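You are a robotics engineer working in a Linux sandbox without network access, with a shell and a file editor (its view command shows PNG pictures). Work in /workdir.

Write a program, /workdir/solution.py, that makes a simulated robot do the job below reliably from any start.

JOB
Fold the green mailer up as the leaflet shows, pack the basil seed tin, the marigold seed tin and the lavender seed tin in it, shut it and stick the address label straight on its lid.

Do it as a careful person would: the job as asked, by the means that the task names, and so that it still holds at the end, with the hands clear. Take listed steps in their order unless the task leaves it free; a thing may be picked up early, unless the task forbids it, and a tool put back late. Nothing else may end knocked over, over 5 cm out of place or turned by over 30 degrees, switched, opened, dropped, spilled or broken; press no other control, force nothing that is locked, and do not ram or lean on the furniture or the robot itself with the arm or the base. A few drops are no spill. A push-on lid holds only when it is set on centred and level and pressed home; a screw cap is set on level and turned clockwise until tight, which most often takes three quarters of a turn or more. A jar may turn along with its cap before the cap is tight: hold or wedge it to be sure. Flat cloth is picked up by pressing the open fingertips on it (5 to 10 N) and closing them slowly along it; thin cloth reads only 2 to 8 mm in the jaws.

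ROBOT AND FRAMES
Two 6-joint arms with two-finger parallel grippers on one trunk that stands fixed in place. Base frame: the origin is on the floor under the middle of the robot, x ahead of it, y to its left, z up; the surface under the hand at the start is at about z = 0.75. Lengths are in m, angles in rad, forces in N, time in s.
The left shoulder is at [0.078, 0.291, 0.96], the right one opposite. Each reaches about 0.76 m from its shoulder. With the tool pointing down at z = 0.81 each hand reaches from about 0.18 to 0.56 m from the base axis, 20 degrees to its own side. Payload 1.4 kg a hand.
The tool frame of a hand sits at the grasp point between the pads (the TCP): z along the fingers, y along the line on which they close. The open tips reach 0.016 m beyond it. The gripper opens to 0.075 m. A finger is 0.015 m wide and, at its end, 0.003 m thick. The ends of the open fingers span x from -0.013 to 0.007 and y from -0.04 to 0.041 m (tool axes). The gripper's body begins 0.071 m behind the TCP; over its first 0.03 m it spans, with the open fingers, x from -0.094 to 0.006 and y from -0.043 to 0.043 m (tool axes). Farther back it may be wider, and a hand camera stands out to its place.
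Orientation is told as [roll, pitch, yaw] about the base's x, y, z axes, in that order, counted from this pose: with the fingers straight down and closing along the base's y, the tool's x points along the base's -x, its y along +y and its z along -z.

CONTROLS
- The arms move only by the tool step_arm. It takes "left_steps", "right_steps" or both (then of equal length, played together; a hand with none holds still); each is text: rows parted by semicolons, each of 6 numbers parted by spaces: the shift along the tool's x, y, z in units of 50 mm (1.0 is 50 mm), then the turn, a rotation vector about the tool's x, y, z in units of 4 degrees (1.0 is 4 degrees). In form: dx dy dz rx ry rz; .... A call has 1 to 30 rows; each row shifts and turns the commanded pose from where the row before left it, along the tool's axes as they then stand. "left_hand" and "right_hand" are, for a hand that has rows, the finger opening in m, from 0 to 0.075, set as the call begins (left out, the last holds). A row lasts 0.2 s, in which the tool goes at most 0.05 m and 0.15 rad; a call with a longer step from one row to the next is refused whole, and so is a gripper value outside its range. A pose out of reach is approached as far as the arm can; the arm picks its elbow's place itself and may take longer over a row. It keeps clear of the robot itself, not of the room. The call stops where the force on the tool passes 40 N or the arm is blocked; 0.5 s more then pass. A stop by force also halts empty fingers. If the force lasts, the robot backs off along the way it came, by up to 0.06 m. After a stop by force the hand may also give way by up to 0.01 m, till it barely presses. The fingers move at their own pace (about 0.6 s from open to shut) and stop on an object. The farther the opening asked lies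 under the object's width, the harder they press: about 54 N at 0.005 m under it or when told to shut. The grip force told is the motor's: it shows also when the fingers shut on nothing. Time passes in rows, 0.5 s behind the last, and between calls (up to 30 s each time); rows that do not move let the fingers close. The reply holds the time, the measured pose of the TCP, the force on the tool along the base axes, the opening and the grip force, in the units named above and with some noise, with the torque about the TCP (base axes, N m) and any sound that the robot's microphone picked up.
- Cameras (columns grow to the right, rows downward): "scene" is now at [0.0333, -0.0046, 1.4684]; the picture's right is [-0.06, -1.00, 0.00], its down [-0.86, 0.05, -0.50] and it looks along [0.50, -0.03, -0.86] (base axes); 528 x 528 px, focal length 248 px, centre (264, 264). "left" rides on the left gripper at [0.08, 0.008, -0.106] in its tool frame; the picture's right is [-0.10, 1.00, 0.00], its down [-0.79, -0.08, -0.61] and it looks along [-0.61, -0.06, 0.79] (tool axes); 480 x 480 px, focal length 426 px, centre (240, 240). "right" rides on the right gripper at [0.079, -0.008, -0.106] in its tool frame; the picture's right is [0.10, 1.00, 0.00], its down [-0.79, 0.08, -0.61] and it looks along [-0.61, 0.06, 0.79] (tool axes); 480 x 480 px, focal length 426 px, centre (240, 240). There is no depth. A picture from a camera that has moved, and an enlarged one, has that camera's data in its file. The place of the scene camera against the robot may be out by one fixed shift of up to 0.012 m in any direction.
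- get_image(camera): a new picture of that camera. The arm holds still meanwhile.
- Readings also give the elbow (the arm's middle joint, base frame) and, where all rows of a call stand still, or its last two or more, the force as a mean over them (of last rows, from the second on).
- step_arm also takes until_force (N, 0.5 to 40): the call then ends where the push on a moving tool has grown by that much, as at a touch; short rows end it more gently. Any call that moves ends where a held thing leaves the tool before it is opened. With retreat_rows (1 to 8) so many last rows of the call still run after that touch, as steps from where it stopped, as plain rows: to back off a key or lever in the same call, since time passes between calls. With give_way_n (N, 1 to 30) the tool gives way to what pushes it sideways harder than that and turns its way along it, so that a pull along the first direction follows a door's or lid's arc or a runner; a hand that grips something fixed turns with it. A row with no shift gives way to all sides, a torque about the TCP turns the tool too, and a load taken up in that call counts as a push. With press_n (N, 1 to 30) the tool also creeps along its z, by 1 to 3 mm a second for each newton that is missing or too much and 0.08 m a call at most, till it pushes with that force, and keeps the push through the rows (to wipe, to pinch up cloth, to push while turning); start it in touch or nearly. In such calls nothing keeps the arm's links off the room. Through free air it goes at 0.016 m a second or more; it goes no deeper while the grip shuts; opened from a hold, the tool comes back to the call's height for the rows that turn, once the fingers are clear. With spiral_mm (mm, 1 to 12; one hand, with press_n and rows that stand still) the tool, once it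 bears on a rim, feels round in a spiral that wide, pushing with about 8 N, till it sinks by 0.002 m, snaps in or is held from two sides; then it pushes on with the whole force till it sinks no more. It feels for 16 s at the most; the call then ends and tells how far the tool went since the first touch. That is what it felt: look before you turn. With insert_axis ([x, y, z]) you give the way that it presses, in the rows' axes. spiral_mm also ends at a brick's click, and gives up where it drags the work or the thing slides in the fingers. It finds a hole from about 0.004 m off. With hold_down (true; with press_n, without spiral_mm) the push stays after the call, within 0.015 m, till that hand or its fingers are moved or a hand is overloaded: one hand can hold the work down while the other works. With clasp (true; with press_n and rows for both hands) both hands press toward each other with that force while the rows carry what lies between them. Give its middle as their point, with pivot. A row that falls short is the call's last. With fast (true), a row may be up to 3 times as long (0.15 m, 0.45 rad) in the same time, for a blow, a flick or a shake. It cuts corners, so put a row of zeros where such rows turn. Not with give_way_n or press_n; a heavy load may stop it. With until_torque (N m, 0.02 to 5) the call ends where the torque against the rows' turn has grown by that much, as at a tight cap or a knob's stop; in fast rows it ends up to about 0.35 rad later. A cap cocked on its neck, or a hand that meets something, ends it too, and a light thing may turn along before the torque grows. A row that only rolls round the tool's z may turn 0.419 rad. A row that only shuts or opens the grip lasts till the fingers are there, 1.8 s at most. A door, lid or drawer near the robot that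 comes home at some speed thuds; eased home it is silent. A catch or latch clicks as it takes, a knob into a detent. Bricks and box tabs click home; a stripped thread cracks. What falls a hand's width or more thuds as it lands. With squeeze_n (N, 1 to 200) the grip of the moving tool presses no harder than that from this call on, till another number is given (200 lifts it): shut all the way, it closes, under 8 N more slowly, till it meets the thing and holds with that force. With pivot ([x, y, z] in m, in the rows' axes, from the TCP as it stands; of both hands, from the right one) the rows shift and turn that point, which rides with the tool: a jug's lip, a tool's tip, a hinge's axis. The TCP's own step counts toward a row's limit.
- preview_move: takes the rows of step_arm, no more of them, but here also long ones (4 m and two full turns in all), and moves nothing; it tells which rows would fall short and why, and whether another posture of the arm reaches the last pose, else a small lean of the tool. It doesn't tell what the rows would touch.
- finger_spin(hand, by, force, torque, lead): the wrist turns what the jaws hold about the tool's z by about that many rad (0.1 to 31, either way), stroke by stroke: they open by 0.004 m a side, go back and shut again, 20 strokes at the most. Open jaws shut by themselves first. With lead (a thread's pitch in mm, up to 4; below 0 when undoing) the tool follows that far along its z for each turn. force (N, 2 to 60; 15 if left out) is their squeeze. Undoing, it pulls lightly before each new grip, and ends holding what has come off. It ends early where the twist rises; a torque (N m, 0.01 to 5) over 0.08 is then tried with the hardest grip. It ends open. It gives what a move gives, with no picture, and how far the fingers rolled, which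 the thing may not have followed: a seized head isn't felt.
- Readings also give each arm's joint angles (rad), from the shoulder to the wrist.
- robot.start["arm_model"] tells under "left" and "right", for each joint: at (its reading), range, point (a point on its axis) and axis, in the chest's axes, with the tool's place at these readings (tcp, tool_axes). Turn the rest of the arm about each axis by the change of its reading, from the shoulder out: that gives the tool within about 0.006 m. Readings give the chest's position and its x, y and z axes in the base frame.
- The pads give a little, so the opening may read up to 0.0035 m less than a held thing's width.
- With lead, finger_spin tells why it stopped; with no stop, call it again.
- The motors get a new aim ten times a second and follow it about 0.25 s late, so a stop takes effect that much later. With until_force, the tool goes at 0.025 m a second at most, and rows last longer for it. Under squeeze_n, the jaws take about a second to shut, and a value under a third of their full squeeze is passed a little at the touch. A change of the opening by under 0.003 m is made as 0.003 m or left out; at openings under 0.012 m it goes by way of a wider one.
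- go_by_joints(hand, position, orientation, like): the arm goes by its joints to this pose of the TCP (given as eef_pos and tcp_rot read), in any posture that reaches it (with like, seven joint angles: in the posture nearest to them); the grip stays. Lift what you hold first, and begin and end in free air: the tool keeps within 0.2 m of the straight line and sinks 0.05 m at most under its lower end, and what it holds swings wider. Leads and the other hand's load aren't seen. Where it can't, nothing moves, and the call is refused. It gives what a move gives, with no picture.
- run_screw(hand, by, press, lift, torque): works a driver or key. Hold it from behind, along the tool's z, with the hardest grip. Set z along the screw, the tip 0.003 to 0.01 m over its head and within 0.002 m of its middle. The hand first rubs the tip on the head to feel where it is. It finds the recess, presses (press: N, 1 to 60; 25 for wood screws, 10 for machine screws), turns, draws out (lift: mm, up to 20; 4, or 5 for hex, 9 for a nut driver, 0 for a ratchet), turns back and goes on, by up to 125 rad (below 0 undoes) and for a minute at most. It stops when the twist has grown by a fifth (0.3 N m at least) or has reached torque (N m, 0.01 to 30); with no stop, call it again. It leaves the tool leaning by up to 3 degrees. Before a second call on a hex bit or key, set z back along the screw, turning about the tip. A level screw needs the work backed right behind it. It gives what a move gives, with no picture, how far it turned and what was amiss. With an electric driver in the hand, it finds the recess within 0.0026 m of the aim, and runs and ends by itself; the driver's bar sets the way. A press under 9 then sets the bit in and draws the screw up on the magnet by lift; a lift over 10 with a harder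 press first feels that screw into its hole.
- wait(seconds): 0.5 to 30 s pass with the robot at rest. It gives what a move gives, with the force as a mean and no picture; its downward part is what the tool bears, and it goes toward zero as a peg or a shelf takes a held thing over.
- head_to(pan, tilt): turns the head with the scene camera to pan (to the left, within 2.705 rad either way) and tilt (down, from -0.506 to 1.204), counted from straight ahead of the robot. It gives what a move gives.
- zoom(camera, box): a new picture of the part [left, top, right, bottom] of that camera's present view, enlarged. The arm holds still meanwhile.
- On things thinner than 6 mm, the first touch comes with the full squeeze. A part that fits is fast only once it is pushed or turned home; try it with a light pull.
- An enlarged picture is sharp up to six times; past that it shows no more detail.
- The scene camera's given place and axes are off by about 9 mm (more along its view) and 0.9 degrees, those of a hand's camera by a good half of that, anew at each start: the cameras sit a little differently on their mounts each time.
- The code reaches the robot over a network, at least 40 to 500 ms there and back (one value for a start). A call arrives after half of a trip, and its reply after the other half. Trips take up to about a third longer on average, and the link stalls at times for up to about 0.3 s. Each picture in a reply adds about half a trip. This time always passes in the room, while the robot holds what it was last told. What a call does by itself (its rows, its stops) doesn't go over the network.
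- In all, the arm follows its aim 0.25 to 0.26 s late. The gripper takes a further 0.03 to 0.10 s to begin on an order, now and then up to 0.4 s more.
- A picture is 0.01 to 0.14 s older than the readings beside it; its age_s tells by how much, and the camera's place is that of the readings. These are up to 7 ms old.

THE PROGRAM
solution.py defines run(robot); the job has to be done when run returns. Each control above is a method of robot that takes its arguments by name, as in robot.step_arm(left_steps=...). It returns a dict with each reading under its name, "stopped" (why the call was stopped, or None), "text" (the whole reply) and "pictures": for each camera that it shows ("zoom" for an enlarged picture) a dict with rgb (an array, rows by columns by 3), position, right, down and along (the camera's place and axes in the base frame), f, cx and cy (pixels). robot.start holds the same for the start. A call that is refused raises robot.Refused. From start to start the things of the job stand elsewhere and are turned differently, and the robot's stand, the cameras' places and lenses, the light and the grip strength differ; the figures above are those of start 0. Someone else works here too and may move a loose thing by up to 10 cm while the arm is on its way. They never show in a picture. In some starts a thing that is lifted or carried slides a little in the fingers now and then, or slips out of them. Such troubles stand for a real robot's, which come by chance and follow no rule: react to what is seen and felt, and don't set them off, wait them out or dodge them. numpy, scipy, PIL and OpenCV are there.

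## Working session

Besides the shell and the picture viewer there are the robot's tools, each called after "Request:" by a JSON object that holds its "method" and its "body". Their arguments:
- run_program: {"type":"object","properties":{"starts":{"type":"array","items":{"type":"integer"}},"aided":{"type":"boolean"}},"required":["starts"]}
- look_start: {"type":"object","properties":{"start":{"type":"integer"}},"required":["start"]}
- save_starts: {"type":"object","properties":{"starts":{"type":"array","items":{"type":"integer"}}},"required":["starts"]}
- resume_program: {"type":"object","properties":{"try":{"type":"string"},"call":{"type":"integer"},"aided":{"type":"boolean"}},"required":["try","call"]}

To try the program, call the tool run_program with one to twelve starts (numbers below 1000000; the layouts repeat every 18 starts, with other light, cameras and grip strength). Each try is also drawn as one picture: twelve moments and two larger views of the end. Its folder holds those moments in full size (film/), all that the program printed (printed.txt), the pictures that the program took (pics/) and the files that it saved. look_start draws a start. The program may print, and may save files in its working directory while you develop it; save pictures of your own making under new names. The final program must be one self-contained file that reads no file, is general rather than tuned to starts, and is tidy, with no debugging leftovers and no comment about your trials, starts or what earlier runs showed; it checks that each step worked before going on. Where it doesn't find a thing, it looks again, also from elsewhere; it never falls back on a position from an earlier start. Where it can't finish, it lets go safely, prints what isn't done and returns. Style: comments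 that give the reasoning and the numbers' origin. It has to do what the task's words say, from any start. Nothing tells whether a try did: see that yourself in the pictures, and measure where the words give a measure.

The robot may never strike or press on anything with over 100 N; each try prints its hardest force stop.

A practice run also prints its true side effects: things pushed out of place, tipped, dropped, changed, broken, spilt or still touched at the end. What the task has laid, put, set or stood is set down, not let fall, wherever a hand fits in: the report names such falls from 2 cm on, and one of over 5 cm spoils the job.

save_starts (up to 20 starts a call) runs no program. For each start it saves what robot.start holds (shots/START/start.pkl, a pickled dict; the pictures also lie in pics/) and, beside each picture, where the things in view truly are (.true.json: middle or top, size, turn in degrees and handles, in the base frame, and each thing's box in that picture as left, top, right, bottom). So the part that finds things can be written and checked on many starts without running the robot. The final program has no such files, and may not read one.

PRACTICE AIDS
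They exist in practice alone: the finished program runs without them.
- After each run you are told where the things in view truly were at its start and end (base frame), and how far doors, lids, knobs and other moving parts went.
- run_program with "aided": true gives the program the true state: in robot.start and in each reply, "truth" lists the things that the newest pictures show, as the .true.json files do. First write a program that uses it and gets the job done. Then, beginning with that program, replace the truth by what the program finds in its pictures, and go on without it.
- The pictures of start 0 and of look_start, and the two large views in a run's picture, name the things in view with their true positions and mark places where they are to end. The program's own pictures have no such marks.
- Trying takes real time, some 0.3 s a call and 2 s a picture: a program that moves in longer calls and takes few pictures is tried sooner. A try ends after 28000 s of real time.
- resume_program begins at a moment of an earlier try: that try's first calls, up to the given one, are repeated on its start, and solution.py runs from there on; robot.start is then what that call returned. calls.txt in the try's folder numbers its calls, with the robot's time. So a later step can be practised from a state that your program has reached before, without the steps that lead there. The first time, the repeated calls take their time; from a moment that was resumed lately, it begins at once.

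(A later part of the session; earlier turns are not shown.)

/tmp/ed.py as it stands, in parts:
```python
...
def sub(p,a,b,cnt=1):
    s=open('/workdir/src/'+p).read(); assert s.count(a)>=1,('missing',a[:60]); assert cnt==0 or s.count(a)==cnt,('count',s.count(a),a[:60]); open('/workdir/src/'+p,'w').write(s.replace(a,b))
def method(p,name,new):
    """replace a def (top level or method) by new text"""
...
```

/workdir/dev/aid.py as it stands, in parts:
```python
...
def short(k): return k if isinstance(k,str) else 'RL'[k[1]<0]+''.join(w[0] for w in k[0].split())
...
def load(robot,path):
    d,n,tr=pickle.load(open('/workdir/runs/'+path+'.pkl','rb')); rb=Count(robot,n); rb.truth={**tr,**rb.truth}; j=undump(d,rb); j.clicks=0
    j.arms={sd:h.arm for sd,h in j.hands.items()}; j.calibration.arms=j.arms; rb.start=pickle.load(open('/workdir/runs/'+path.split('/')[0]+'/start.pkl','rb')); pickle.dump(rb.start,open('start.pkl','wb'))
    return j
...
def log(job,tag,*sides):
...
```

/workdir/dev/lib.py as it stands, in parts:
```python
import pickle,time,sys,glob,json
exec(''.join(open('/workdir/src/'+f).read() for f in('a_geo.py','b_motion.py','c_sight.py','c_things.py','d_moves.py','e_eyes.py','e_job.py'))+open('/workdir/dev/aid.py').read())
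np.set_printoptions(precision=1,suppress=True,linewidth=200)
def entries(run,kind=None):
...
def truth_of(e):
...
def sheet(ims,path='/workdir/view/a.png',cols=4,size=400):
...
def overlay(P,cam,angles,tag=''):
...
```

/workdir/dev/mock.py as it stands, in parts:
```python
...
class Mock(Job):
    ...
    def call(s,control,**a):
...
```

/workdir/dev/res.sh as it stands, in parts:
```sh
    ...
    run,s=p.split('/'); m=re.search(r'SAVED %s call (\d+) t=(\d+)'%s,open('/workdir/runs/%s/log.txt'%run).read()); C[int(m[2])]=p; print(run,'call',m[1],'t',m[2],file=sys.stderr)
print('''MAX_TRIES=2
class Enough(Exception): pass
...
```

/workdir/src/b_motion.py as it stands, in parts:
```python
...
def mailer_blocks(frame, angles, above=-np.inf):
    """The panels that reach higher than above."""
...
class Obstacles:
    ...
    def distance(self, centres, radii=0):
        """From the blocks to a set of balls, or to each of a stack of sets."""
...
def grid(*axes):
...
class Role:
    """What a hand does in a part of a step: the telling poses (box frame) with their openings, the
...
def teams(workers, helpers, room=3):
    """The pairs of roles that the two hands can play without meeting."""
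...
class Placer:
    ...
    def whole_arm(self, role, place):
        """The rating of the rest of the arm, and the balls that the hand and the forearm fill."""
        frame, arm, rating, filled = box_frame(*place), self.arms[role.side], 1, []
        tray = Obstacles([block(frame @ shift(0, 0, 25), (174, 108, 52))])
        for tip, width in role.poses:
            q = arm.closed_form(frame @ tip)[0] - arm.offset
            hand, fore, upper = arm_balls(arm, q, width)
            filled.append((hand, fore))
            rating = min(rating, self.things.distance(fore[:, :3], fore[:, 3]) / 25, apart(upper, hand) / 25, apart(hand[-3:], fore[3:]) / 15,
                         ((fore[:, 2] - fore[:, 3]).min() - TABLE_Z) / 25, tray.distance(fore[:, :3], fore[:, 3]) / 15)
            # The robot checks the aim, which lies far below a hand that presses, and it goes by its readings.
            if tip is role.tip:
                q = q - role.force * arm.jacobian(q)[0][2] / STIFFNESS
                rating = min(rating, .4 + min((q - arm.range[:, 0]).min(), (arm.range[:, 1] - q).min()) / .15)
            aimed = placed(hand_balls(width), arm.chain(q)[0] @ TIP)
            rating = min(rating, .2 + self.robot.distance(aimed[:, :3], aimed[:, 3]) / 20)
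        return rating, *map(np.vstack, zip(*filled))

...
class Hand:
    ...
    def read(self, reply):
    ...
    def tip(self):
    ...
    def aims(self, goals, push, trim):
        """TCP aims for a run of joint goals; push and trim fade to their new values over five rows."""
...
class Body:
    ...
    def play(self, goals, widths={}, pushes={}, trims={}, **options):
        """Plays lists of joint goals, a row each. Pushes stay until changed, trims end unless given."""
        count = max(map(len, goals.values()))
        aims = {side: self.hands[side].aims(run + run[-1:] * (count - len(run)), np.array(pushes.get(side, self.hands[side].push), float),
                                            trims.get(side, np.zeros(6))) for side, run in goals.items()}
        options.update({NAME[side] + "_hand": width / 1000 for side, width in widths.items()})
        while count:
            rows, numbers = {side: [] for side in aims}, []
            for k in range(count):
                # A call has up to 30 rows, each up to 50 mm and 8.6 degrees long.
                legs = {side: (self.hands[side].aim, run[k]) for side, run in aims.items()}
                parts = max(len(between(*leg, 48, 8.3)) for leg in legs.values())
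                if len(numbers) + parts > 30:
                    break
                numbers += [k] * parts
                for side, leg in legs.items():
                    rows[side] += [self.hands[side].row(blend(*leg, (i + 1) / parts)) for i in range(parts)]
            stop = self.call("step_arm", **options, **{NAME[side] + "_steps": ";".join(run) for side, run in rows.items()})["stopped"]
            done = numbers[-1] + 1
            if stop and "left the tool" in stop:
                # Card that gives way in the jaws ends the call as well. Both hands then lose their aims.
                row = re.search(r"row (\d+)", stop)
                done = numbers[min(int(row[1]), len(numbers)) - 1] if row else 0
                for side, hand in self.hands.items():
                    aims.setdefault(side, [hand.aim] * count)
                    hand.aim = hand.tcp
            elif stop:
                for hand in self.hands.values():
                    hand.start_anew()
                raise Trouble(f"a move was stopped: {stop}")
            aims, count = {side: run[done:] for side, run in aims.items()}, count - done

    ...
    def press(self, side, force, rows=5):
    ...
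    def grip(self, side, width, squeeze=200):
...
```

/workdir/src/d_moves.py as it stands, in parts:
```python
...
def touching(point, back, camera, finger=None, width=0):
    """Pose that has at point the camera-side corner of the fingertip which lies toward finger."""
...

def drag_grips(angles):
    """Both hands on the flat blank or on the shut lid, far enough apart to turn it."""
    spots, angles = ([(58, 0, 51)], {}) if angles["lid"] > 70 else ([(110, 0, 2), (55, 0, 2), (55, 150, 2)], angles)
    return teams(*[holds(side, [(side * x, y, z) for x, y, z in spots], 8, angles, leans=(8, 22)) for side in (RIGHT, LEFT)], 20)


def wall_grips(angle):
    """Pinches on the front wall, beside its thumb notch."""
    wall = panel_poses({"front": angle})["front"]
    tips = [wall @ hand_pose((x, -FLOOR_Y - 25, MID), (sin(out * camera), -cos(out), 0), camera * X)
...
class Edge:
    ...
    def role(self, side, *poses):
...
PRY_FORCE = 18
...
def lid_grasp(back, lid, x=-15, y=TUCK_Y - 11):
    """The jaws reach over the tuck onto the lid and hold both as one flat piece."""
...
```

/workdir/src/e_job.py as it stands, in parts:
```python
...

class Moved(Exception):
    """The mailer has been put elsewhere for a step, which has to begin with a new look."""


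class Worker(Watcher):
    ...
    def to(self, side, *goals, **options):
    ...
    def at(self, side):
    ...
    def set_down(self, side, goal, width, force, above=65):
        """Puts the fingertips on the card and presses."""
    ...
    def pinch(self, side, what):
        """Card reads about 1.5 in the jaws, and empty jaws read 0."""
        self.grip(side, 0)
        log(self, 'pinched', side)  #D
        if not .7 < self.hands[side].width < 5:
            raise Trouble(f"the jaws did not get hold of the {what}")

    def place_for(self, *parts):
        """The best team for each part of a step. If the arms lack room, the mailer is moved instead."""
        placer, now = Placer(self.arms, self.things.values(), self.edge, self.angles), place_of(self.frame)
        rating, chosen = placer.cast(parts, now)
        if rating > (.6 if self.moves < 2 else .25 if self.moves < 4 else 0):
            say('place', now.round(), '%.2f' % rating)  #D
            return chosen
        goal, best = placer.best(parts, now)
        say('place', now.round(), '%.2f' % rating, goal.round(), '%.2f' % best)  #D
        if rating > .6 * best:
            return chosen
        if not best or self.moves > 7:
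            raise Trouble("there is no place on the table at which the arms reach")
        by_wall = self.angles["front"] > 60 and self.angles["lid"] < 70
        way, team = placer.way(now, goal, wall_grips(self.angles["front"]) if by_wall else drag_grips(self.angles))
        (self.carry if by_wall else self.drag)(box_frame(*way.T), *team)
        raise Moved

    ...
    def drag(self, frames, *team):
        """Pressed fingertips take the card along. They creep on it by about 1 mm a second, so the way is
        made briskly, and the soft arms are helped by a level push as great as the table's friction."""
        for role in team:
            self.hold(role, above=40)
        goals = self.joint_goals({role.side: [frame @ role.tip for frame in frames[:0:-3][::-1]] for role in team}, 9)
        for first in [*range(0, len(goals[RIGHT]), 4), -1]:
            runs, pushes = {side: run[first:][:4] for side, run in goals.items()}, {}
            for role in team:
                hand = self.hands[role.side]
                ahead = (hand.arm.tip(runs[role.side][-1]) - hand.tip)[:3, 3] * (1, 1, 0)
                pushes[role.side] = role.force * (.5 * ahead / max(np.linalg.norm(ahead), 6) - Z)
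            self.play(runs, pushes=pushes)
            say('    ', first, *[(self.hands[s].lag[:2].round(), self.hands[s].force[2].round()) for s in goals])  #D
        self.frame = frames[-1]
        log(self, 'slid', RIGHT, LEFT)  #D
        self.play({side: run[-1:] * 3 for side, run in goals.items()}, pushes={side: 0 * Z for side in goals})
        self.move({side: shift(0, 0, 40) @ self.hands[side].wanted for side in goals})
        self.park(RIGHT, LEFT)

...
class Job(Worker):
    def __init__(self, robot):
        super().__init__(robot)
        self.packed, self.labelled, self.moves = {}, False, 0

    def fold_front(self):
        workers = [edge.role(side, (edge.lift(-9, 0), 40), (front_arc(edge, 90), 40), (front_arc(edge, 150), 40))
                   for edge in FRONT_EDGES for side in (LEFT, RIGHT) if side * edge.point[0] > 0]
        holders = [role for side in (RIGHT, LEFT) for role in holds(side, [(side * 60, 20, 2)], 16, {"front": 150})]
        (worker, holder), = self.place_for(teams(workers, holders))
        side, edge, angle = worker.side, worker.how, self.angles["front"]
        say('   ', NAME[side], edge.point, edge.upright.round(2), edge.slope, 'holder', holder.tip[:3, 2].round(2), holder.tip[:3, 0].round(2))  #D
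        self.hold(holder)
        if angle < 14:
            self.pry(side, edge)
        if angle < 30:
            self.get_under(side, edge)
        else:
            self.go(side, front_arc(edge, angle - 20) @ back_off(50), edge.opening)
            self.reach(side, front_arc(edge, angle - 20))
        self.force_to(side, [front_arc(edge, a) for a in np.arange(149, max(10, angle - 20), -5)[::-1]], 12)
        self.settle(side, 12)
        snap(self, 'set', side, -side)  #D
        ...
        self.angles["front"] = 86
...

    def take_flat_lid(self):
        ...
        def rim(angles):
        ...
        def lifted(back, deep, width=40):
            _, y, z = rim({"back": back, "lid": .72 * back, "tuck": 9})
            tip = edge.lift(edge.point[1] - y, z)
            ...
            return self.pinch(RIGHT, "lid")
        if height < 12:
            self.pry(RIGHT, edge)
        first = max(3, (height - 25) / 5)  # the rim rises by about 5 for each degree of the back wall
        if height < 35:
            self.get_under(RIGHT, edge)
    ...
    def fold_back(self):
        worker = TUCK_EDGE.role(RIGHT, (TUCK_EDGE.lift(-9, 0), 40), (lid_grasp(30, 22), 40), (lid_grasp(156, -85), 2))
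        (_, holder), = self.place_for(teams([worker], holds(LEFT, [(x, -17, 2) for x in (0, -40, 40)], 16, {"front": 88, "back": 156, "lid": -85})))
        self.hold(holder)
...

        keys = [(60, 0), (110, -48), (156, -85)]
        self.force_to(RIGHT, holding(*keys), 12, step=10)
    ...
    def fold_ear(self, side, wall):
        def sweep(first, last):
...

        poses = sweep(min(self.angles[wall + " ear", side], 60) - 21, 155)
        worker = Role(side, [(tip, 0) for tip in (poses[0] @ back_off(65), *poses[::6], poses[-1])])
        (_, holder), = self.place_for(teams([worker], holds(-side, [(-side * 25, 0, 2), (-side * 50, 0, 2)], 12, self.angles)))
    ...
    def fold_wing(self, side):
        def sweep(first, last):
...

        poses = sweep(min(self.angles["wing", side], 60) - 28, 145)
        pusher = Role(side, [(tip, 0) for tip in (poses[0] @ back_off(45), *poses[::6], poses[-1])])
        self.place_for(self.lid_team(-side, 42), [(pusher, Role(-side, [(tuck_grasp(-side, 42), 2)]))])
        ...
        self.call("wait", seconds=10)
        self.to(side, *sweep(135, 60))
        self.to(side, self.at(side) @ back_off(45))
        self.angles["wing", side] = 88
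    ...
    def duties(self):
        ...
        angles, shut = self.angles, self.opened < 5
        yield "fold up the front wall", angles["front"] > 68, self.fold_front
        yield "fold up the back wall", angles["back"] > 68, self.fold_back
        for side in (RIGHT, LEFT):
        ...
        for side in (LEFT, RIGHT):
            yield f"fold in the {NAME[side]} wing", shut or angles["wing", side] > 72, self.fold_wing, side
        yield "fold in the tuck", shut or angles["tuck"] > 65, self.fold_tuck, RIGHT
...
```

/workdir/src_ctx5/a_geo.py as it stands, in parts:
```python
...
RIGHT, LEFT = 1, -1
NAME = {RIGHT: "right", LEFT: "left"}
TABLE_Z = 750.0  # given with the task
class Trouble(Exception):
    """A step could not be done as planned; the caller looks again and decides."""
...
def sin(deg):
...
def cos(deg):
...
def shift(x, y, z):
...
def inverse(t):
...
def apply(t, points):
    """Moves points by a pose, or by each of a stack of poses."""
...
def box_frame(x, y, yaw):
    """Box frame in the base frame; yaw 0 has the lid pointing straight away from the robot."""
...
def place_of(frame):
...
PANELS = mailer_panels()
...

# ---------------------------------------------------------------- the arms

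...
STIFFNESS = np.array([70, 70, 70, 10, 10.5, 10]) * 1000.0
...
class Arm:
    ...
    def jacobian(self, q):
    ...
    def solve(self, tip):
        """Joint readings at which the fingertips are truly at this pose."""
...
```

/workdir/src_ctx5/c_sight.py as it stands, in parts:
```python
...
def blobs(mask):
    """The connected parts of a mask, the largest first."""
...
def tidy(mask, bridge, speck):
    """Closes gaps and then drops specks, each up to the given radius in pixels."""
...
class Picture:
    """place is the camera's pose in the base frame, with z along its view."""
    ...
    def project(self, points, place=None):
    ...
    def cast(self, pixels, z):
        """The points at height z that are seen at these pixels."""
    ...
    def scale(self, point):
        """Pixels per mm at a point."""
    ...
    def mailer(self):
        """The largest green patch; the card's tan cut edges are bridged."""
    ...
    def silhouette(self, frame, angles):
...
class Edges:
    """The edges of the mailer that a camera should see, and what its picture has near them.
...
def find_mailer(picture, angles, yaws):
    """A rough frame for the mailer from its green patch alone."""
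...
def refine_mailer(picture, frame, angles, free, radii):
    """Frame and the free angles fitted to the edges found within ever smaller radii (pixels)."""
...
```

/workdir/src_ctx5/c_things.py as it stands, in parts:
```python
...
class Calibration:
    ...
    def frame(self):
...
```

```bash
cd /workdir; python3 - <<'E'
exec(open('/workdir/dev/ed.py').read())
J='e_job.py'; B='b_motion.py'; D='d_moves.py'
sub(B,'''        while count:
            rows, numbers''','''        hitches = 0
        while count:
            rows, numbers''')
sub(B,'''            if stop and "left the tool" in stop:
                # Card that gives way in the jaws ends the call as well. Both hands then lose their aims.
                row = re.search(r"row (\\d+)", stop)
                done = numbers[min(int(row[1]), len(numbers)) - 1] if row else 0
''','''            if stop and hitches < 3 and ("left the tool" in stop or not any(f"{NAME[side]} hand" in stop for side in goals)):
                # Card that gives way in the jaws ends a call, and so does a jolt of the hand that holds the
                # mailer down. Both hands then lose their aims, and take them up again.
                row = re.search(r"row (\\d+)", stop)
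                done, hitches = numbers[min(int(row[1]), len(numbers)) - 1] if row else 0, hitches + 1
''')
sub(B,'''            # The robot checks the aim, which lies far below a hand that presses, and it goes by its readings.
            if tip is role.tip:
                q = q - role.force * arm.jacobian(q)[0][2] / STIFFNESS
''','''            if tip[2, 3] < 15 or tip is role.tip:
                # Near its base an arm is so stiff that a touch some mm too deep stops it; 0.6 mm per N is ample.
                j = arm.jacobian(q)[0][:3]
                rating = min(rating, (np.linalg.eigvalsh(j / STIFFNESS @ j.T)[0] - .1) / .5)
            # The robot checks the aim, which lies far below a hand that presses, and it goes by its readings.
            if tip is role.tip:
                q = q - role.force * j[2] / STIFFNESS
''')
method(D,'holds','''
def holds(side, spots, force, *states, leans=(14, 25, 36), twists=(0, -45, 45, -90, 90)):
    """Shut fingers that press on one of the spots, leaning any way that clears the card in these states."""
    card, roles = Obstacles([panel for angles in states for panel in mailer_blocks(np.eye(4), angles, spots[0][2] + 6)]), []
    for slope in leans:
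        for heading, twist in grid(range(0, 360, 30), twists if slope < 30 else twists[:3]):
            back, camera = (cos(heading) * sin(slope), sin(heading) * sin(slope), cos(slope)), (cos(heading + twist), sin(heading + twist), 0)
            roles += [Role(side, [(touching(np.array(spot), back, np.array(camera)), 0)], force) for spot in spots]
    return [role for role in roles if card.distance(role.balls[:, :3], role.balls[:, 3]) > 3]
''')
method(D,'drag_grips','''
def drag_grips(angles):
    """Both hands on the shut lid, or on the flat blank and so far apart that they turn it without slipping."""
    if angles["lid"] > 70:
        return teams(*[holds(side, [(side * 62, 0, 51)], 9, leans=(12, 22), twists=(0, -90, 90)) for side in (RIGHT, LEFT)], 20)
    spots = [(110, 0, 2), (160, 0, 2), (95, 168, 2), (30, 230, 2)]
    rights, lefts = (holds(side, [(side * x, y, z) for x, y, z in spots], 9, angles, leans=(12,), twists=(0, -90, 90)) for side in (RIGHT, LEFT))
    return [(a, b) for a in rights for b in lefts if np.linalg.norm((a.tip - b.tip)[:3, 3]) > 210]
''')
sub(J,'''                ahead = (hand.arm.tip(runs[role.side][-1]) - hand.tip)[:3, 3] * (1, 1, 0)
                pushes[role.side] = role.force * (.5 * ahead / max(np.linalg.norm(ahead), 6) - Z)
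''','''                ahead, j = (hand.arm.tip(runs[role.side][-1]) - hand.tip)[:3, 3] * (1, 1, 0), hand.arm.jacobian(hand.q)[0][:3]
                # A hand that has fallen behind is pushed harder, and relieved of the load that its lag adds.
                spring = np.linalg.solve(j / STIFFNESS @ j.T, hand.lag * (1, 1, 0))
                pushes[role.side] = role.force * (.55 * ahead / max(np.linalg.norm(ahead), 6) - Z) + .6 * spring * (1, 1, -1)
''')
method(J,'pry','''
    def pry(self, side, edge, times=1):
        """Each time leaves more of a bend. The finger with the greater load stays put, and that has to be
        the heel. If the jaws fall shut, the way the hand was drawn tells which finger slid and so how to
        lean it next time."""
        hand, first = self.hands[side], -1
        for _ in range(8):
            self.set_down(side, edge.pry(first), edge.span + 6, PRY_FORCE, above=25)
            before = hand.tip[:3, 3]
            self.grip(side, 0, squeeze=12)
            drawn = (hand.tip[:3, 3] - before) @ self.frame[:3, :3] @ edge.outward
            log(self, 'squeezed %.1f' % drawn, side)  #D
            self.to(side, *[edge.pry(first + tilt) for tilt in (1, 2, 3, 4, 5, 7)], keep=True)
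            if hand.width > 28:
                self.to(side, edge.pry(first + 29), step=7, keep=True)
                self.call("wait", seconds=1.5)
            if hand.width > 28:
                times -= 1
            elif CARD[0] < hand.width < CARD[1]:
                times = 0  # the flap has shot up between the jaws
            else:
                first += .8 if drawn > 2 else -.8
            log(self, 'pried', side)  #D
            self.press(side, 0 * Z, rows=3)
            self.to(side, shift(0, 0, 25) @ self.at(side), widths={side: edge.span + 12}, step=4)
            log(self, 'pry rest', side)  #D
            if not times:
                return
        raise Trouble("the edge of a flap could not be pried up")
''')
sub(J,'''        """Card reads about 1.5 in the jaws, and empty jaws read 0."""
''','')
sub(J,'if not .7 < self.hands[side].width < 5:','if not CARD[0] < self.hands[side].width < CARD[1]:')
sub(J,'''class Moved(Exception):''','''CARD = .6, 4  # card reads about 1.5 in the jaws, and empty jaws read 0


class Moved(Exception):''')
sub(J,'''        if angle < 14:
            self.pry(side, edge)
''','''        if angle < 14:
            self.pry(side, edge, 2 if angle < 9 else 1)
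''')
sub(J,'''"lid": .72 * back, "tuck": 9})''','''"lid": .72 * back, "tuck": max(self.angles["tuck"], 14)})''')
sub(J,'''        if height < 12:''','''        if height < 9:''')
sub(J,'''        first = max(3, (height - 25) / 5)  # the rim rises by about 5 for each degree of the back wall
        if height < 35:''','''        first = max(2, (height - rim({"tuck": self.angles["tuck"]})[2]) / 5 - 3)  # the rim rises by about 5 for each degree of the back wall
        if height < 35:''')
sub(J,'lid_grasp(156, -85)','lid_grasp(150, -80)'); sub(J,'"back": 156, "lid": -85','"back": 150, "lid": -80'); sub(J,'(156, -85)]','(150, -80)]')
sub(J,'''        poses = sweep(min(self.angles[wall + " ear", side], 60) - 21, 155)
''','''        now = self.angles[wall + " ear", side]
        poses = sweep(min(now, 60) - 21, 155)
        # The leaning fingers have to pass behind an ear that is bent back.
        poses[0] = shift(0, np.sign(PANELS[wall][1][1]) * max(0, -10 - now) / 2, 0) @ poses[0]
''')
sub(J,'''self.packed, self.labelled, self.moves = {}, False, 0''','''self.packed, self.labelled, self.moves, self.wing_bends = {}, False, 0, {}''')
sub(J,'''        poses = sweep(min(self.angles["wing", side], 60) - 28, 145)
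''','''        # A crease keeps about 0.64 of any further bend. A wing has to rest at 90 to pass between side wall and tuck.
        now = self.angles["wing", side]
        bend = min(172, self.wing_bends[side] + (90 - now) / .64) if side in self.wing_bends and now > 60 else 146
        poses = sweep(min(now, 85) - 28, bend)
''')
sub(J,'''        self.to(side, *sweep(135, 60))
''','''        self.wing_bends[side] = bend
        self.to(side, *sweep(bend - 10, 60))
''')
sub(J,'shut or angles["wing", side] > 72','shut or angles["wing", side] > (72 if angles["tuck"] > 65 else 86.5)')
sub(J,'angles["front"] > 68, self.fold_front','angles["front"] > (72 if angles["back"] < 20 else 55), self.fold_front')
sub(J,'angles["back"] > 68, self.fold_back','angles["back"] > (72 if angles["front ear", RIGHT] < 20 else 55), self.fold_back')
p='/workdir/dev/aid.py'; s=open(p).read()
s=s.replace("j.clicks=0\n","j.clicks=0; j.__dict__.setdefault('wing_bends',{})\n"); open(p,'w').write(s)
E
sed -i 's/MAX_TRIES=2/MAX_TRIES=3/' dev/z2.py dev/res.sh
(timeout 550 python3 dev/mock.py 9 1 13 14 > /tmp/m0.txt 2>&1 &) ; timeout 550 python3 dev/mock.py 4 8 11 15 > /tmp/m1.txt 2>&1; sleep 15; cat /tmp/m0.txt /tmp/m1.txt | sed 's/ [C]\[[^]]*\]//g; s/rifrea.*crri/../' | cut -c1-250
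```

```text
9 1398s cpu 61s  D[335 -108 46] frwa frwa bawa bawa bawa ..inwa rorisiwa crleinwa crleinwa rolesiwa lewi lewi riwi tu pabati pabati pamati palati shli shli stla
1 1290s cpu 59s  D[412 -34 28] frwa frwa bawa bawa ..inwa rorisiwa crleinwa rolesiwa lewi riwi tu tu pabati pamati palati shli shli stla
13 1374s cpu 61s  D[367 -156 36] frwa frwa bawa bawa ..inwa rorisiwa crleinwa crleinwa rolesiwa lewi lewi riwi riwi tu pabati pamati palati shli shli stla
14 1363s cpu 61s  D[358 -134 40] frwa frwa bawa bawa ..inwa rorisiwa crleinwa crleinwa rolesiwa[2 arms] lewi lewi riwi riwi tu pabati pamati palati shli shli stla
4 1356s cpu 59s  D[362 -246 32] frwa frwa bawa bawa ..inwa rorisiwa crleinwa crleinwa rolesiwa lewi lewi riwi riwi tu pabati pamati palati shli shli stla
8 1384s cpu 52s  D[484 -2 16] frwa frwa bawa bawa ..inwa rorisiwa crleinwa crleinwa rolesiwa lewi lewi riwi riwi tu tu pabati pamati palati shli shli stla
11 1398s cpu 83s  D[348 -6 50] frwa frwa bawa bawa ..inwa rorisiwa crleinwa crleinwa rolesiwa lewi lewi riwi tu tu pabati pamati palati shli shli stla
15 1363s cpu 60s  D[376 -134 44] frwa frwa bawa bawa ..inwa rorisiwa crleinwa crleinwa rolesiwa lewi lewi riwi tu pabati pabati pamati palati shli shli stla
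```

```bash
cd /workdir; cat > /tmp/t2.py <<'E'
exec(open('/workdir/dev/lib.py').read())
E=entries('079_start27','look'); print([(i,e['doing'][-14:]) for i,e in enumerate(E)])
o=[]
for i in (9,13,15,17,18,21,23,24):
    e=E[i]; P=Picture(e['data'],e['scene']); c=P.project(apply(e['G']@truth_of(e)[0],(0,30,50))).astype(int)
    o.append(cv2.getRectSubPix(e['data']['rgb'],(340,340),tuple(map(float,c)))*1.4)
sheet(o,cols=4,size=400); print(P.scale(np.array([400,-100,780.])))
E
python3 /tmp/t2.py
```

```text
[(0, ''), (1, 'the front wall'), (2, 'the front wall'), (3, 'the front wall'), (4, 'the front wall'), (5, ' the back wall'), (6, ' the back wall'), (7, 'ight front ear'), (8, 'ight front ear'), (9, 'right back ear'), (10, 'right back ear'), (11, 'left front ear'), (12, 'left front ear'), (13, ' left back ear'), (14, ' left back ear'), (15, 'ght inner wall'), (16, 'ght inner wall'), (17, 'ight side wall'), (18, 'eft inner wall'), (19, 'eft inner wall'), (20, 'left side wall'), (21, ' the left wing'), (22, ' the left wing'), (23, 'the right wing'), (24, 'ld in the tuck'), (25, ' the basil tin'), (26, ' the basil tin'), (27, 'e marigold tin'), (28, 'e lavender tin'), (29, 'shut the lid'), (30, 'shut the lid'), (31, 'the right wing'), (32, 'the right wing')]
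0.946621190577946
```

View /workdir/view/a.png

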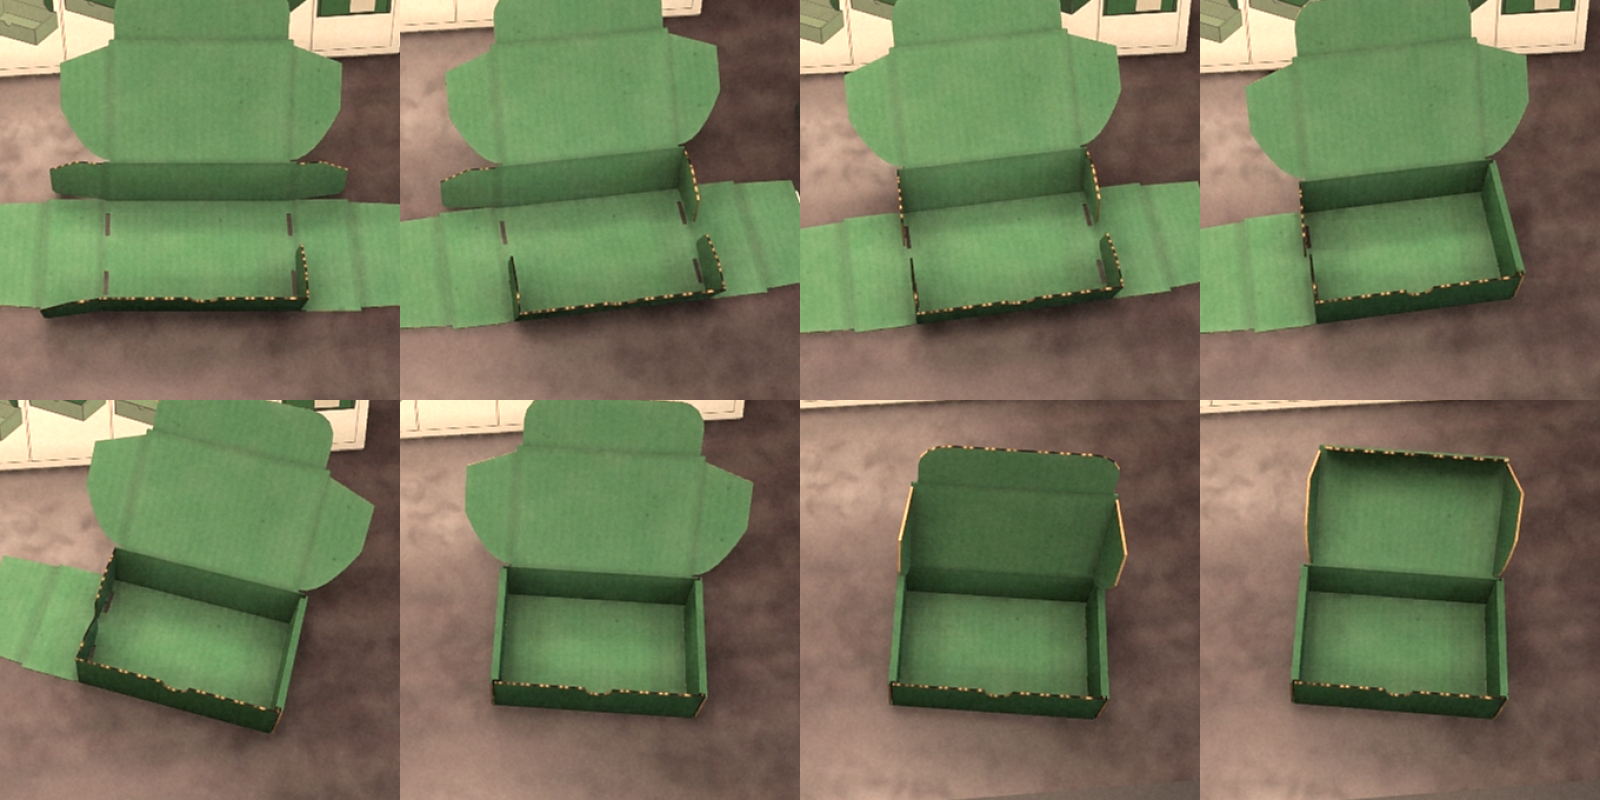

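```bash
cd /workdir; grep -h '^glance' runs/079_*/log.txt | awk '{print $2}' | sort -n | uniq -c | tr '\n' ';'; python3 - <<'E'
exec(open('/workdir/dev/ed.py').read())
C='c_sight.py'
s=open('/workdir/src/'+C).read()
s+='''

def open_hinges(angles):
    """The creases that can still turn, each before those that it carries, with the angles they may have."""
    hinges = {"back": (0, 100), "lid": (-70, 92), "tuck": (-10, 125), "front": (0, 105)}
    for side in (RIGHT, LEFT):
        hinges["wing", side] = -10, 115
        if not rolled(angles, side):
            hinges.update({("front ear", side): (-60, 115), ("back ear", side): (-60, 115), ("outer", side): (0, 84), ("inner", side): (0, 150)})
    if rolled(angles, RIGHT) and rolled(angles, LEFT):
        del hinges["front"], hinges["back"]
    return hinges


class Tracker:
    """Fits the mailer's frame and angles to a picture. A state is a pair of these."""

    def __init__(self, picture):
        self.picture, self.patch = picture, picture.mailer()
        self.scale = picture.scale(picture.cast(picture.centre, TABLE_Z))
        # Tins and label make holes in the green of a finished tray.
        outline = cv2.findContours(self.patch.astype(np.uint8), cv2.RETR_EXTERNAL, cv2.CHAIN_APPROX_SIMPLE)[0]
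        self.filled = cv2.fillPoly(np.zeros(self.patch.shape, np.uint8), outline, 1) > 0

    def unexplained(self, frame, angles):
        return self.picture.silhouette(frame, angles) ^ (self.filled if "front" not in open_hinges(angles) else self.patch)

    def misfit(self, frame, angles):
        """Area that the state gets wrong (in square cm), less a reward for each edge that is where it says."""
        edges = Edges(self.picture, inverse(frame) @ self.picture.place, angles, 1.5 * self.scale)
        return self.unexplained(frame, angles).sum() / self.scale ** 2 / 100 - (np.minimum(edges.strength, .4) - .14).sum()

    def best(self, frame, angles, changes, guess):
        """The angles after the best of the changes; where the picture does not tell, the guess stands."""
        options = [{**angles, **change} for change in [{}, *changes]]
        return min(options, key=lambda option: self.misfit(frame, option) + sum(min(abs(option[n] - guess[n]), 40) for n in guess) / 40)

    def refined(self, frame, angles, radii):
        return refine_mailer(self.picture, frame, angles, list(open_hinges(angles)), np.array(radii) * self.scale)

    def near(self, frame, angles, guess, reach):
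        for name, (low, high) in open_hinges(angles).items():
            values = angles[name] + np.arange(-reach, reach + 1, 4)
            angles = self.best(frame, angles, [{name: a} for a in values if low <= a <= high], guess)
        return self.refined(frame, angles, (4, 2.5))

    def anywhere(self, frame, angles, guess):
        """Tries all the shapes of the lid with its wall and of each side, and then of each single crease."""
        backs = [angles["back"]] if rolled(angles, RIGHT) else range(0, 100, 8)
        angles = self.best(frame, angles, [{"back": back, "lid": lid} for back in backs for lid in range(-64, 92, 8) if back + lid >= 0], guess)
        for side in (RIGHT, LEFT) if angles["back"] > 50 else ():
            shapes = [(90, 90, 90)] + [(outer, max(0, roll - 90) / 2, min(roll, 45 + roll / 2)) for outer in range(0, 81, 10) for roll in range(0, 181, 12)]
            angles = self.best(frame, angles, [dict(zip([(name, side) for name in ("outer", "top", "inner")], shape)) for shape in shapes], guess)
        return self.near(frame, angles, guess, 180)

    def track(self, frame, guesses):
        """The state that is seen, and the area (square mm) of the greatest part of the picture that it does not explain."""
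        def fault(state):
            return sum(blob.sum() for blob in blobs(tidy(self.unexplained(*state), 0, 2 * self.scale))[:1]) / self.scale ** 2

        yaws = place_of(frame)[2] + np.arange(-45, 46, 5)
        states = [refine_mailer(self.picture, start, guess, [], np.array([18, 10, 5]) * self.scale)
                  for guess in guesses for start in (frame, find_mailer(self.picture, guess, yaws))]
        frame, guess = min(states, key=lambda state: self.misfit(*state))
        state = self.near(frame, guess, guess, 24)
        state = self.near(*state, guess, 12)
        for _ in range(2):
            if fault(state) > 120:
                frame, angles = self.anywhere(*state, guess)
                state = min(state, self.near(*self.refined(frame, angles, (10, 6)), guess, 12), key=lambda state: self.misfit(*state))
        return *state, fault(state)
'''
open('/workdir/src/'+C,'w').write(s)
sub('a_geo.py','''# ---------------------------------------------------------------- the arms''','''def rolled(angles, side):
    return angles["outer", side] > 85


# ---------------------------------------------------------------- the arms''')
E
cat > dev/trk.py <<'E'
# tracker on recorded looks: trk.py mode runs...   mode: n nominal, o old state only, f failed step (guess is the next state), m moved
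exec(open('/workdir/dev/lib.py').read())
mode=sys.argv[1]; rng=np.random.default_rng(0); bad=[]; ERR={}; FE=[]; T0=time.time(); n=0
for run in sys.argv[2:]:
    E=entries(run,'look'); prev=None
    for i,e in enumerate(E):
        F,a=truth_of(e); F=e['G']@F; P=Picture(e['data'],e['scene']); old=prev or e['angles']; prev=e.get('seen',a)
        if i and all(abs(a[k]-old[k])<3 for k in a) and i%3: continue
        g=[e['angles'],old]; f=e['frame']
        if mode=='o': g=[old]
        if mode=='f':
            if i+1==len(E): continue
            g=[E[i+1]['angles']]
        if mode=='m': f=box_frame(*(place_of(f)+rng.uniform(-1,1,3)*(70,70,20)))
        f,b,fault=Tracker(P).track(f,g); n+=1
        d=np.r_[apply(inverse(F),f[:3,3])[:2],place_of(f)[2]-place_of(F)[2]]; FE.append(d)
        err={k:b[k]-a[k] for k in open_hinges(a) if k[0]!='inner'}; err.update({('roll',s):b['top',s]+b['inner',s]-a['top',s]-a['inner',s] for s in(1,-1)})
        if 180-a['back']-a['lid']<30: err={k:v for k,v in err.items() if k=='lid'}
        for k,v in err.items():
            if abs(a.get(k,50))>20: ERR.setdefault(k if isinstance(k,str) else k[0],[]).append(v)
        w={k:v for k,v in err.items() if abs(v)>(3 if k[0]=='wing' and a[k]>50 else 5 if k in('front','back','lid') else 10)}
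        if w or np.abs(d).max()>3 or fault>120:
            print(run[-6:],i,e['doing'][-16:],d.round(),'fault %.0f'%fault,' '.join('%s %.0f(%+.0f)'%(short(k),a.get(k,0),v) for k,v in w.items())); bad.append(overlay(P,inverse(f)@P.place,b,'%s %d'%(run[-2:],i)))
print(n,'looks %.1fs each'%((time.time()-T0)/n),'frame',np.mean(FE,0),np.std(FE,0),' '.join('%s %.1f±%.1f'%(k,np.median(v),1.48*np.median(np.abs(v-np.median(v)))) for k,v in ERR.items()))
if bad: sheet(bad[:6],cols=3,size=520)
E
timeout 560 python3 dev/trk.py n 079_start27 079_start35 079_start36 079_start40
```

```text
     51 0;tart27 0  [ 1.  3. -0.] fault 1780 Lfe -0(+12)
tart27 3 p the front wall [ 2.  3. -1.] fault 222 
tart27 4 p the front wall [ 2.  3. -0.] fault 79 
tart27 6 up the back wall [-3.  2. -0.] fault 572 Rr 0(+17)
tart27 8  right front ear [-0.  5. -1.] fault 269 tuck 9(-21)
tart27 9 e right back ear [-0.  3. -1.] fault 735 tuck 9(-18)
tart27 10 e right back ear [-0.  3. -1.] fault 736 
tart27 12 e left front ear [-3.  2. -1.] fault 2533 
tart27 14 he left back ear [-0.  3. -1.] fault 1079 
tart27 15 right inner wall [ 0.  3. -1.] fault 736 
tart27 16 right inner wall [-0.  3. -1.] fault 741 
tart27 17  right side wall [ 1.  3. -1.] fault 922 
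tart27 18  left inner wall [-0.  3. -0.] fault 957 
tart27 19  left inner wall [-0.  3. -1.] fault 923 
tart27 20 e left side wall [-0.  4. -1.] fault 1000 lid -44(+7) Rw 0(+14) Lw 0(+19)
tart27 21 in the left wing [-1.  3. -0.] fault 64 
tart27 22 in the left wing [-0. 25. -1.] fault 4009 lid -13(+14) Rw 0(+24)
tart27 23 n the right wing [ 0.  4. -0.] fault 61 
tart27 24 fold in the tuck [-1.  4. -1.] fault 1001 lid -44(-8) Rw 81(-4)
tart27 27 the marigold tin [-0.  3. -1.] fault 54 tuck 82(+11)
tart27 30 shut the lid [ 2.  3. -0.] fault 510 
tart27 32 n the right wing [ 0.  4. -1.] fault 60 
tart35 0  [ 0.  1. -0.] fault 184 
tart35 1 p the front wall [1. 3. 1.] fault 0 
tart35 3 up the back wall [-1. -1.  0.] fault 67 Lfe -10(+14)
tart35 5 up the back wall [0. 0. 0.] fault 41 Lbe 0(-20) Rr 0(-22)
tart35 6  right front ear [-0.  1.  1.] fault 38 Lbe 0(-41)
tart35 8 e right back ear [0. 1. 1.] fault 1227 
tart36 0  [ 0.  0. -0.] fault 199 
tart40 0  [ 0.  1. -0.] fault 211 
tart40 3 p the front wall [ 1.  1. -0.] fault 169 
tart40 6 p the front wall [1. 1. 0.] fault 153 
38 looks 5.7s each frame [-0.1  2.8 -0.3] [1.  3.8 0.5] roll 0.1±1.0 front 0.6±0.3 back 0.6±1.1 lid -0.1±2.2 front ear 0.2±0.6 back ear -0.2±1.0 wing 0.6±0.9 tuck 1.1±2.3
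```

```bash
cd /workdir; ls; ls dev src; wc -l src/*.py; cat dev/mk.sh
```

```text
__pycache__
dev
pics
runs
shots
solution.py
src
src_ctx5
start0
view
dev:
aid.py
aid_old.py
c1.py
c2.py
c3.py
c4.py
c5.py
c6.py
chk.py
e1.py
e2.py
e3.py
e4.py
e5.py
e6.py
e7.py
e8.py
e9.py
ed.py
errfit.py
flat.py
geo.py
kin.py
lab.py
lib.py
mk.sh
mock.py
mont.py
mot.py
off.py
opt.py
p1.py
p2.py
plan.py
rect.py
rep.sh
res.sh
seg.sh
shape.py
trk.py
v1.py
v2.py
x0.py
x0_old.py
x1.py
x2.py
x3.py
x4.py
x5.py
x6.py
x7.py
x8.py
y1.py
y2.py
z1.py
z2.py

src:
a_geo.py
b_motion.py
c_sight.py
c_things.py
d_moves.py
e_eyes.py
e_job.py
   315 src/a_geo.py
   447 src/b_motion.py
   281 src/c_sight.py
   175 src/c_things.py
   235 src/d_moves.py
   131 src/e_eyes.py
   652 src/e_job.py
  2236 total
#!/bin/bash
cd /workdir; cat src/a_geo.py src/b_motion.py src/c_sight.py src/c_things.py src/d_moves.py src/e_eyes.py src/e_job.py dev/aid.py "$@" > solution.py; python3 -m py_compile solution.py
```

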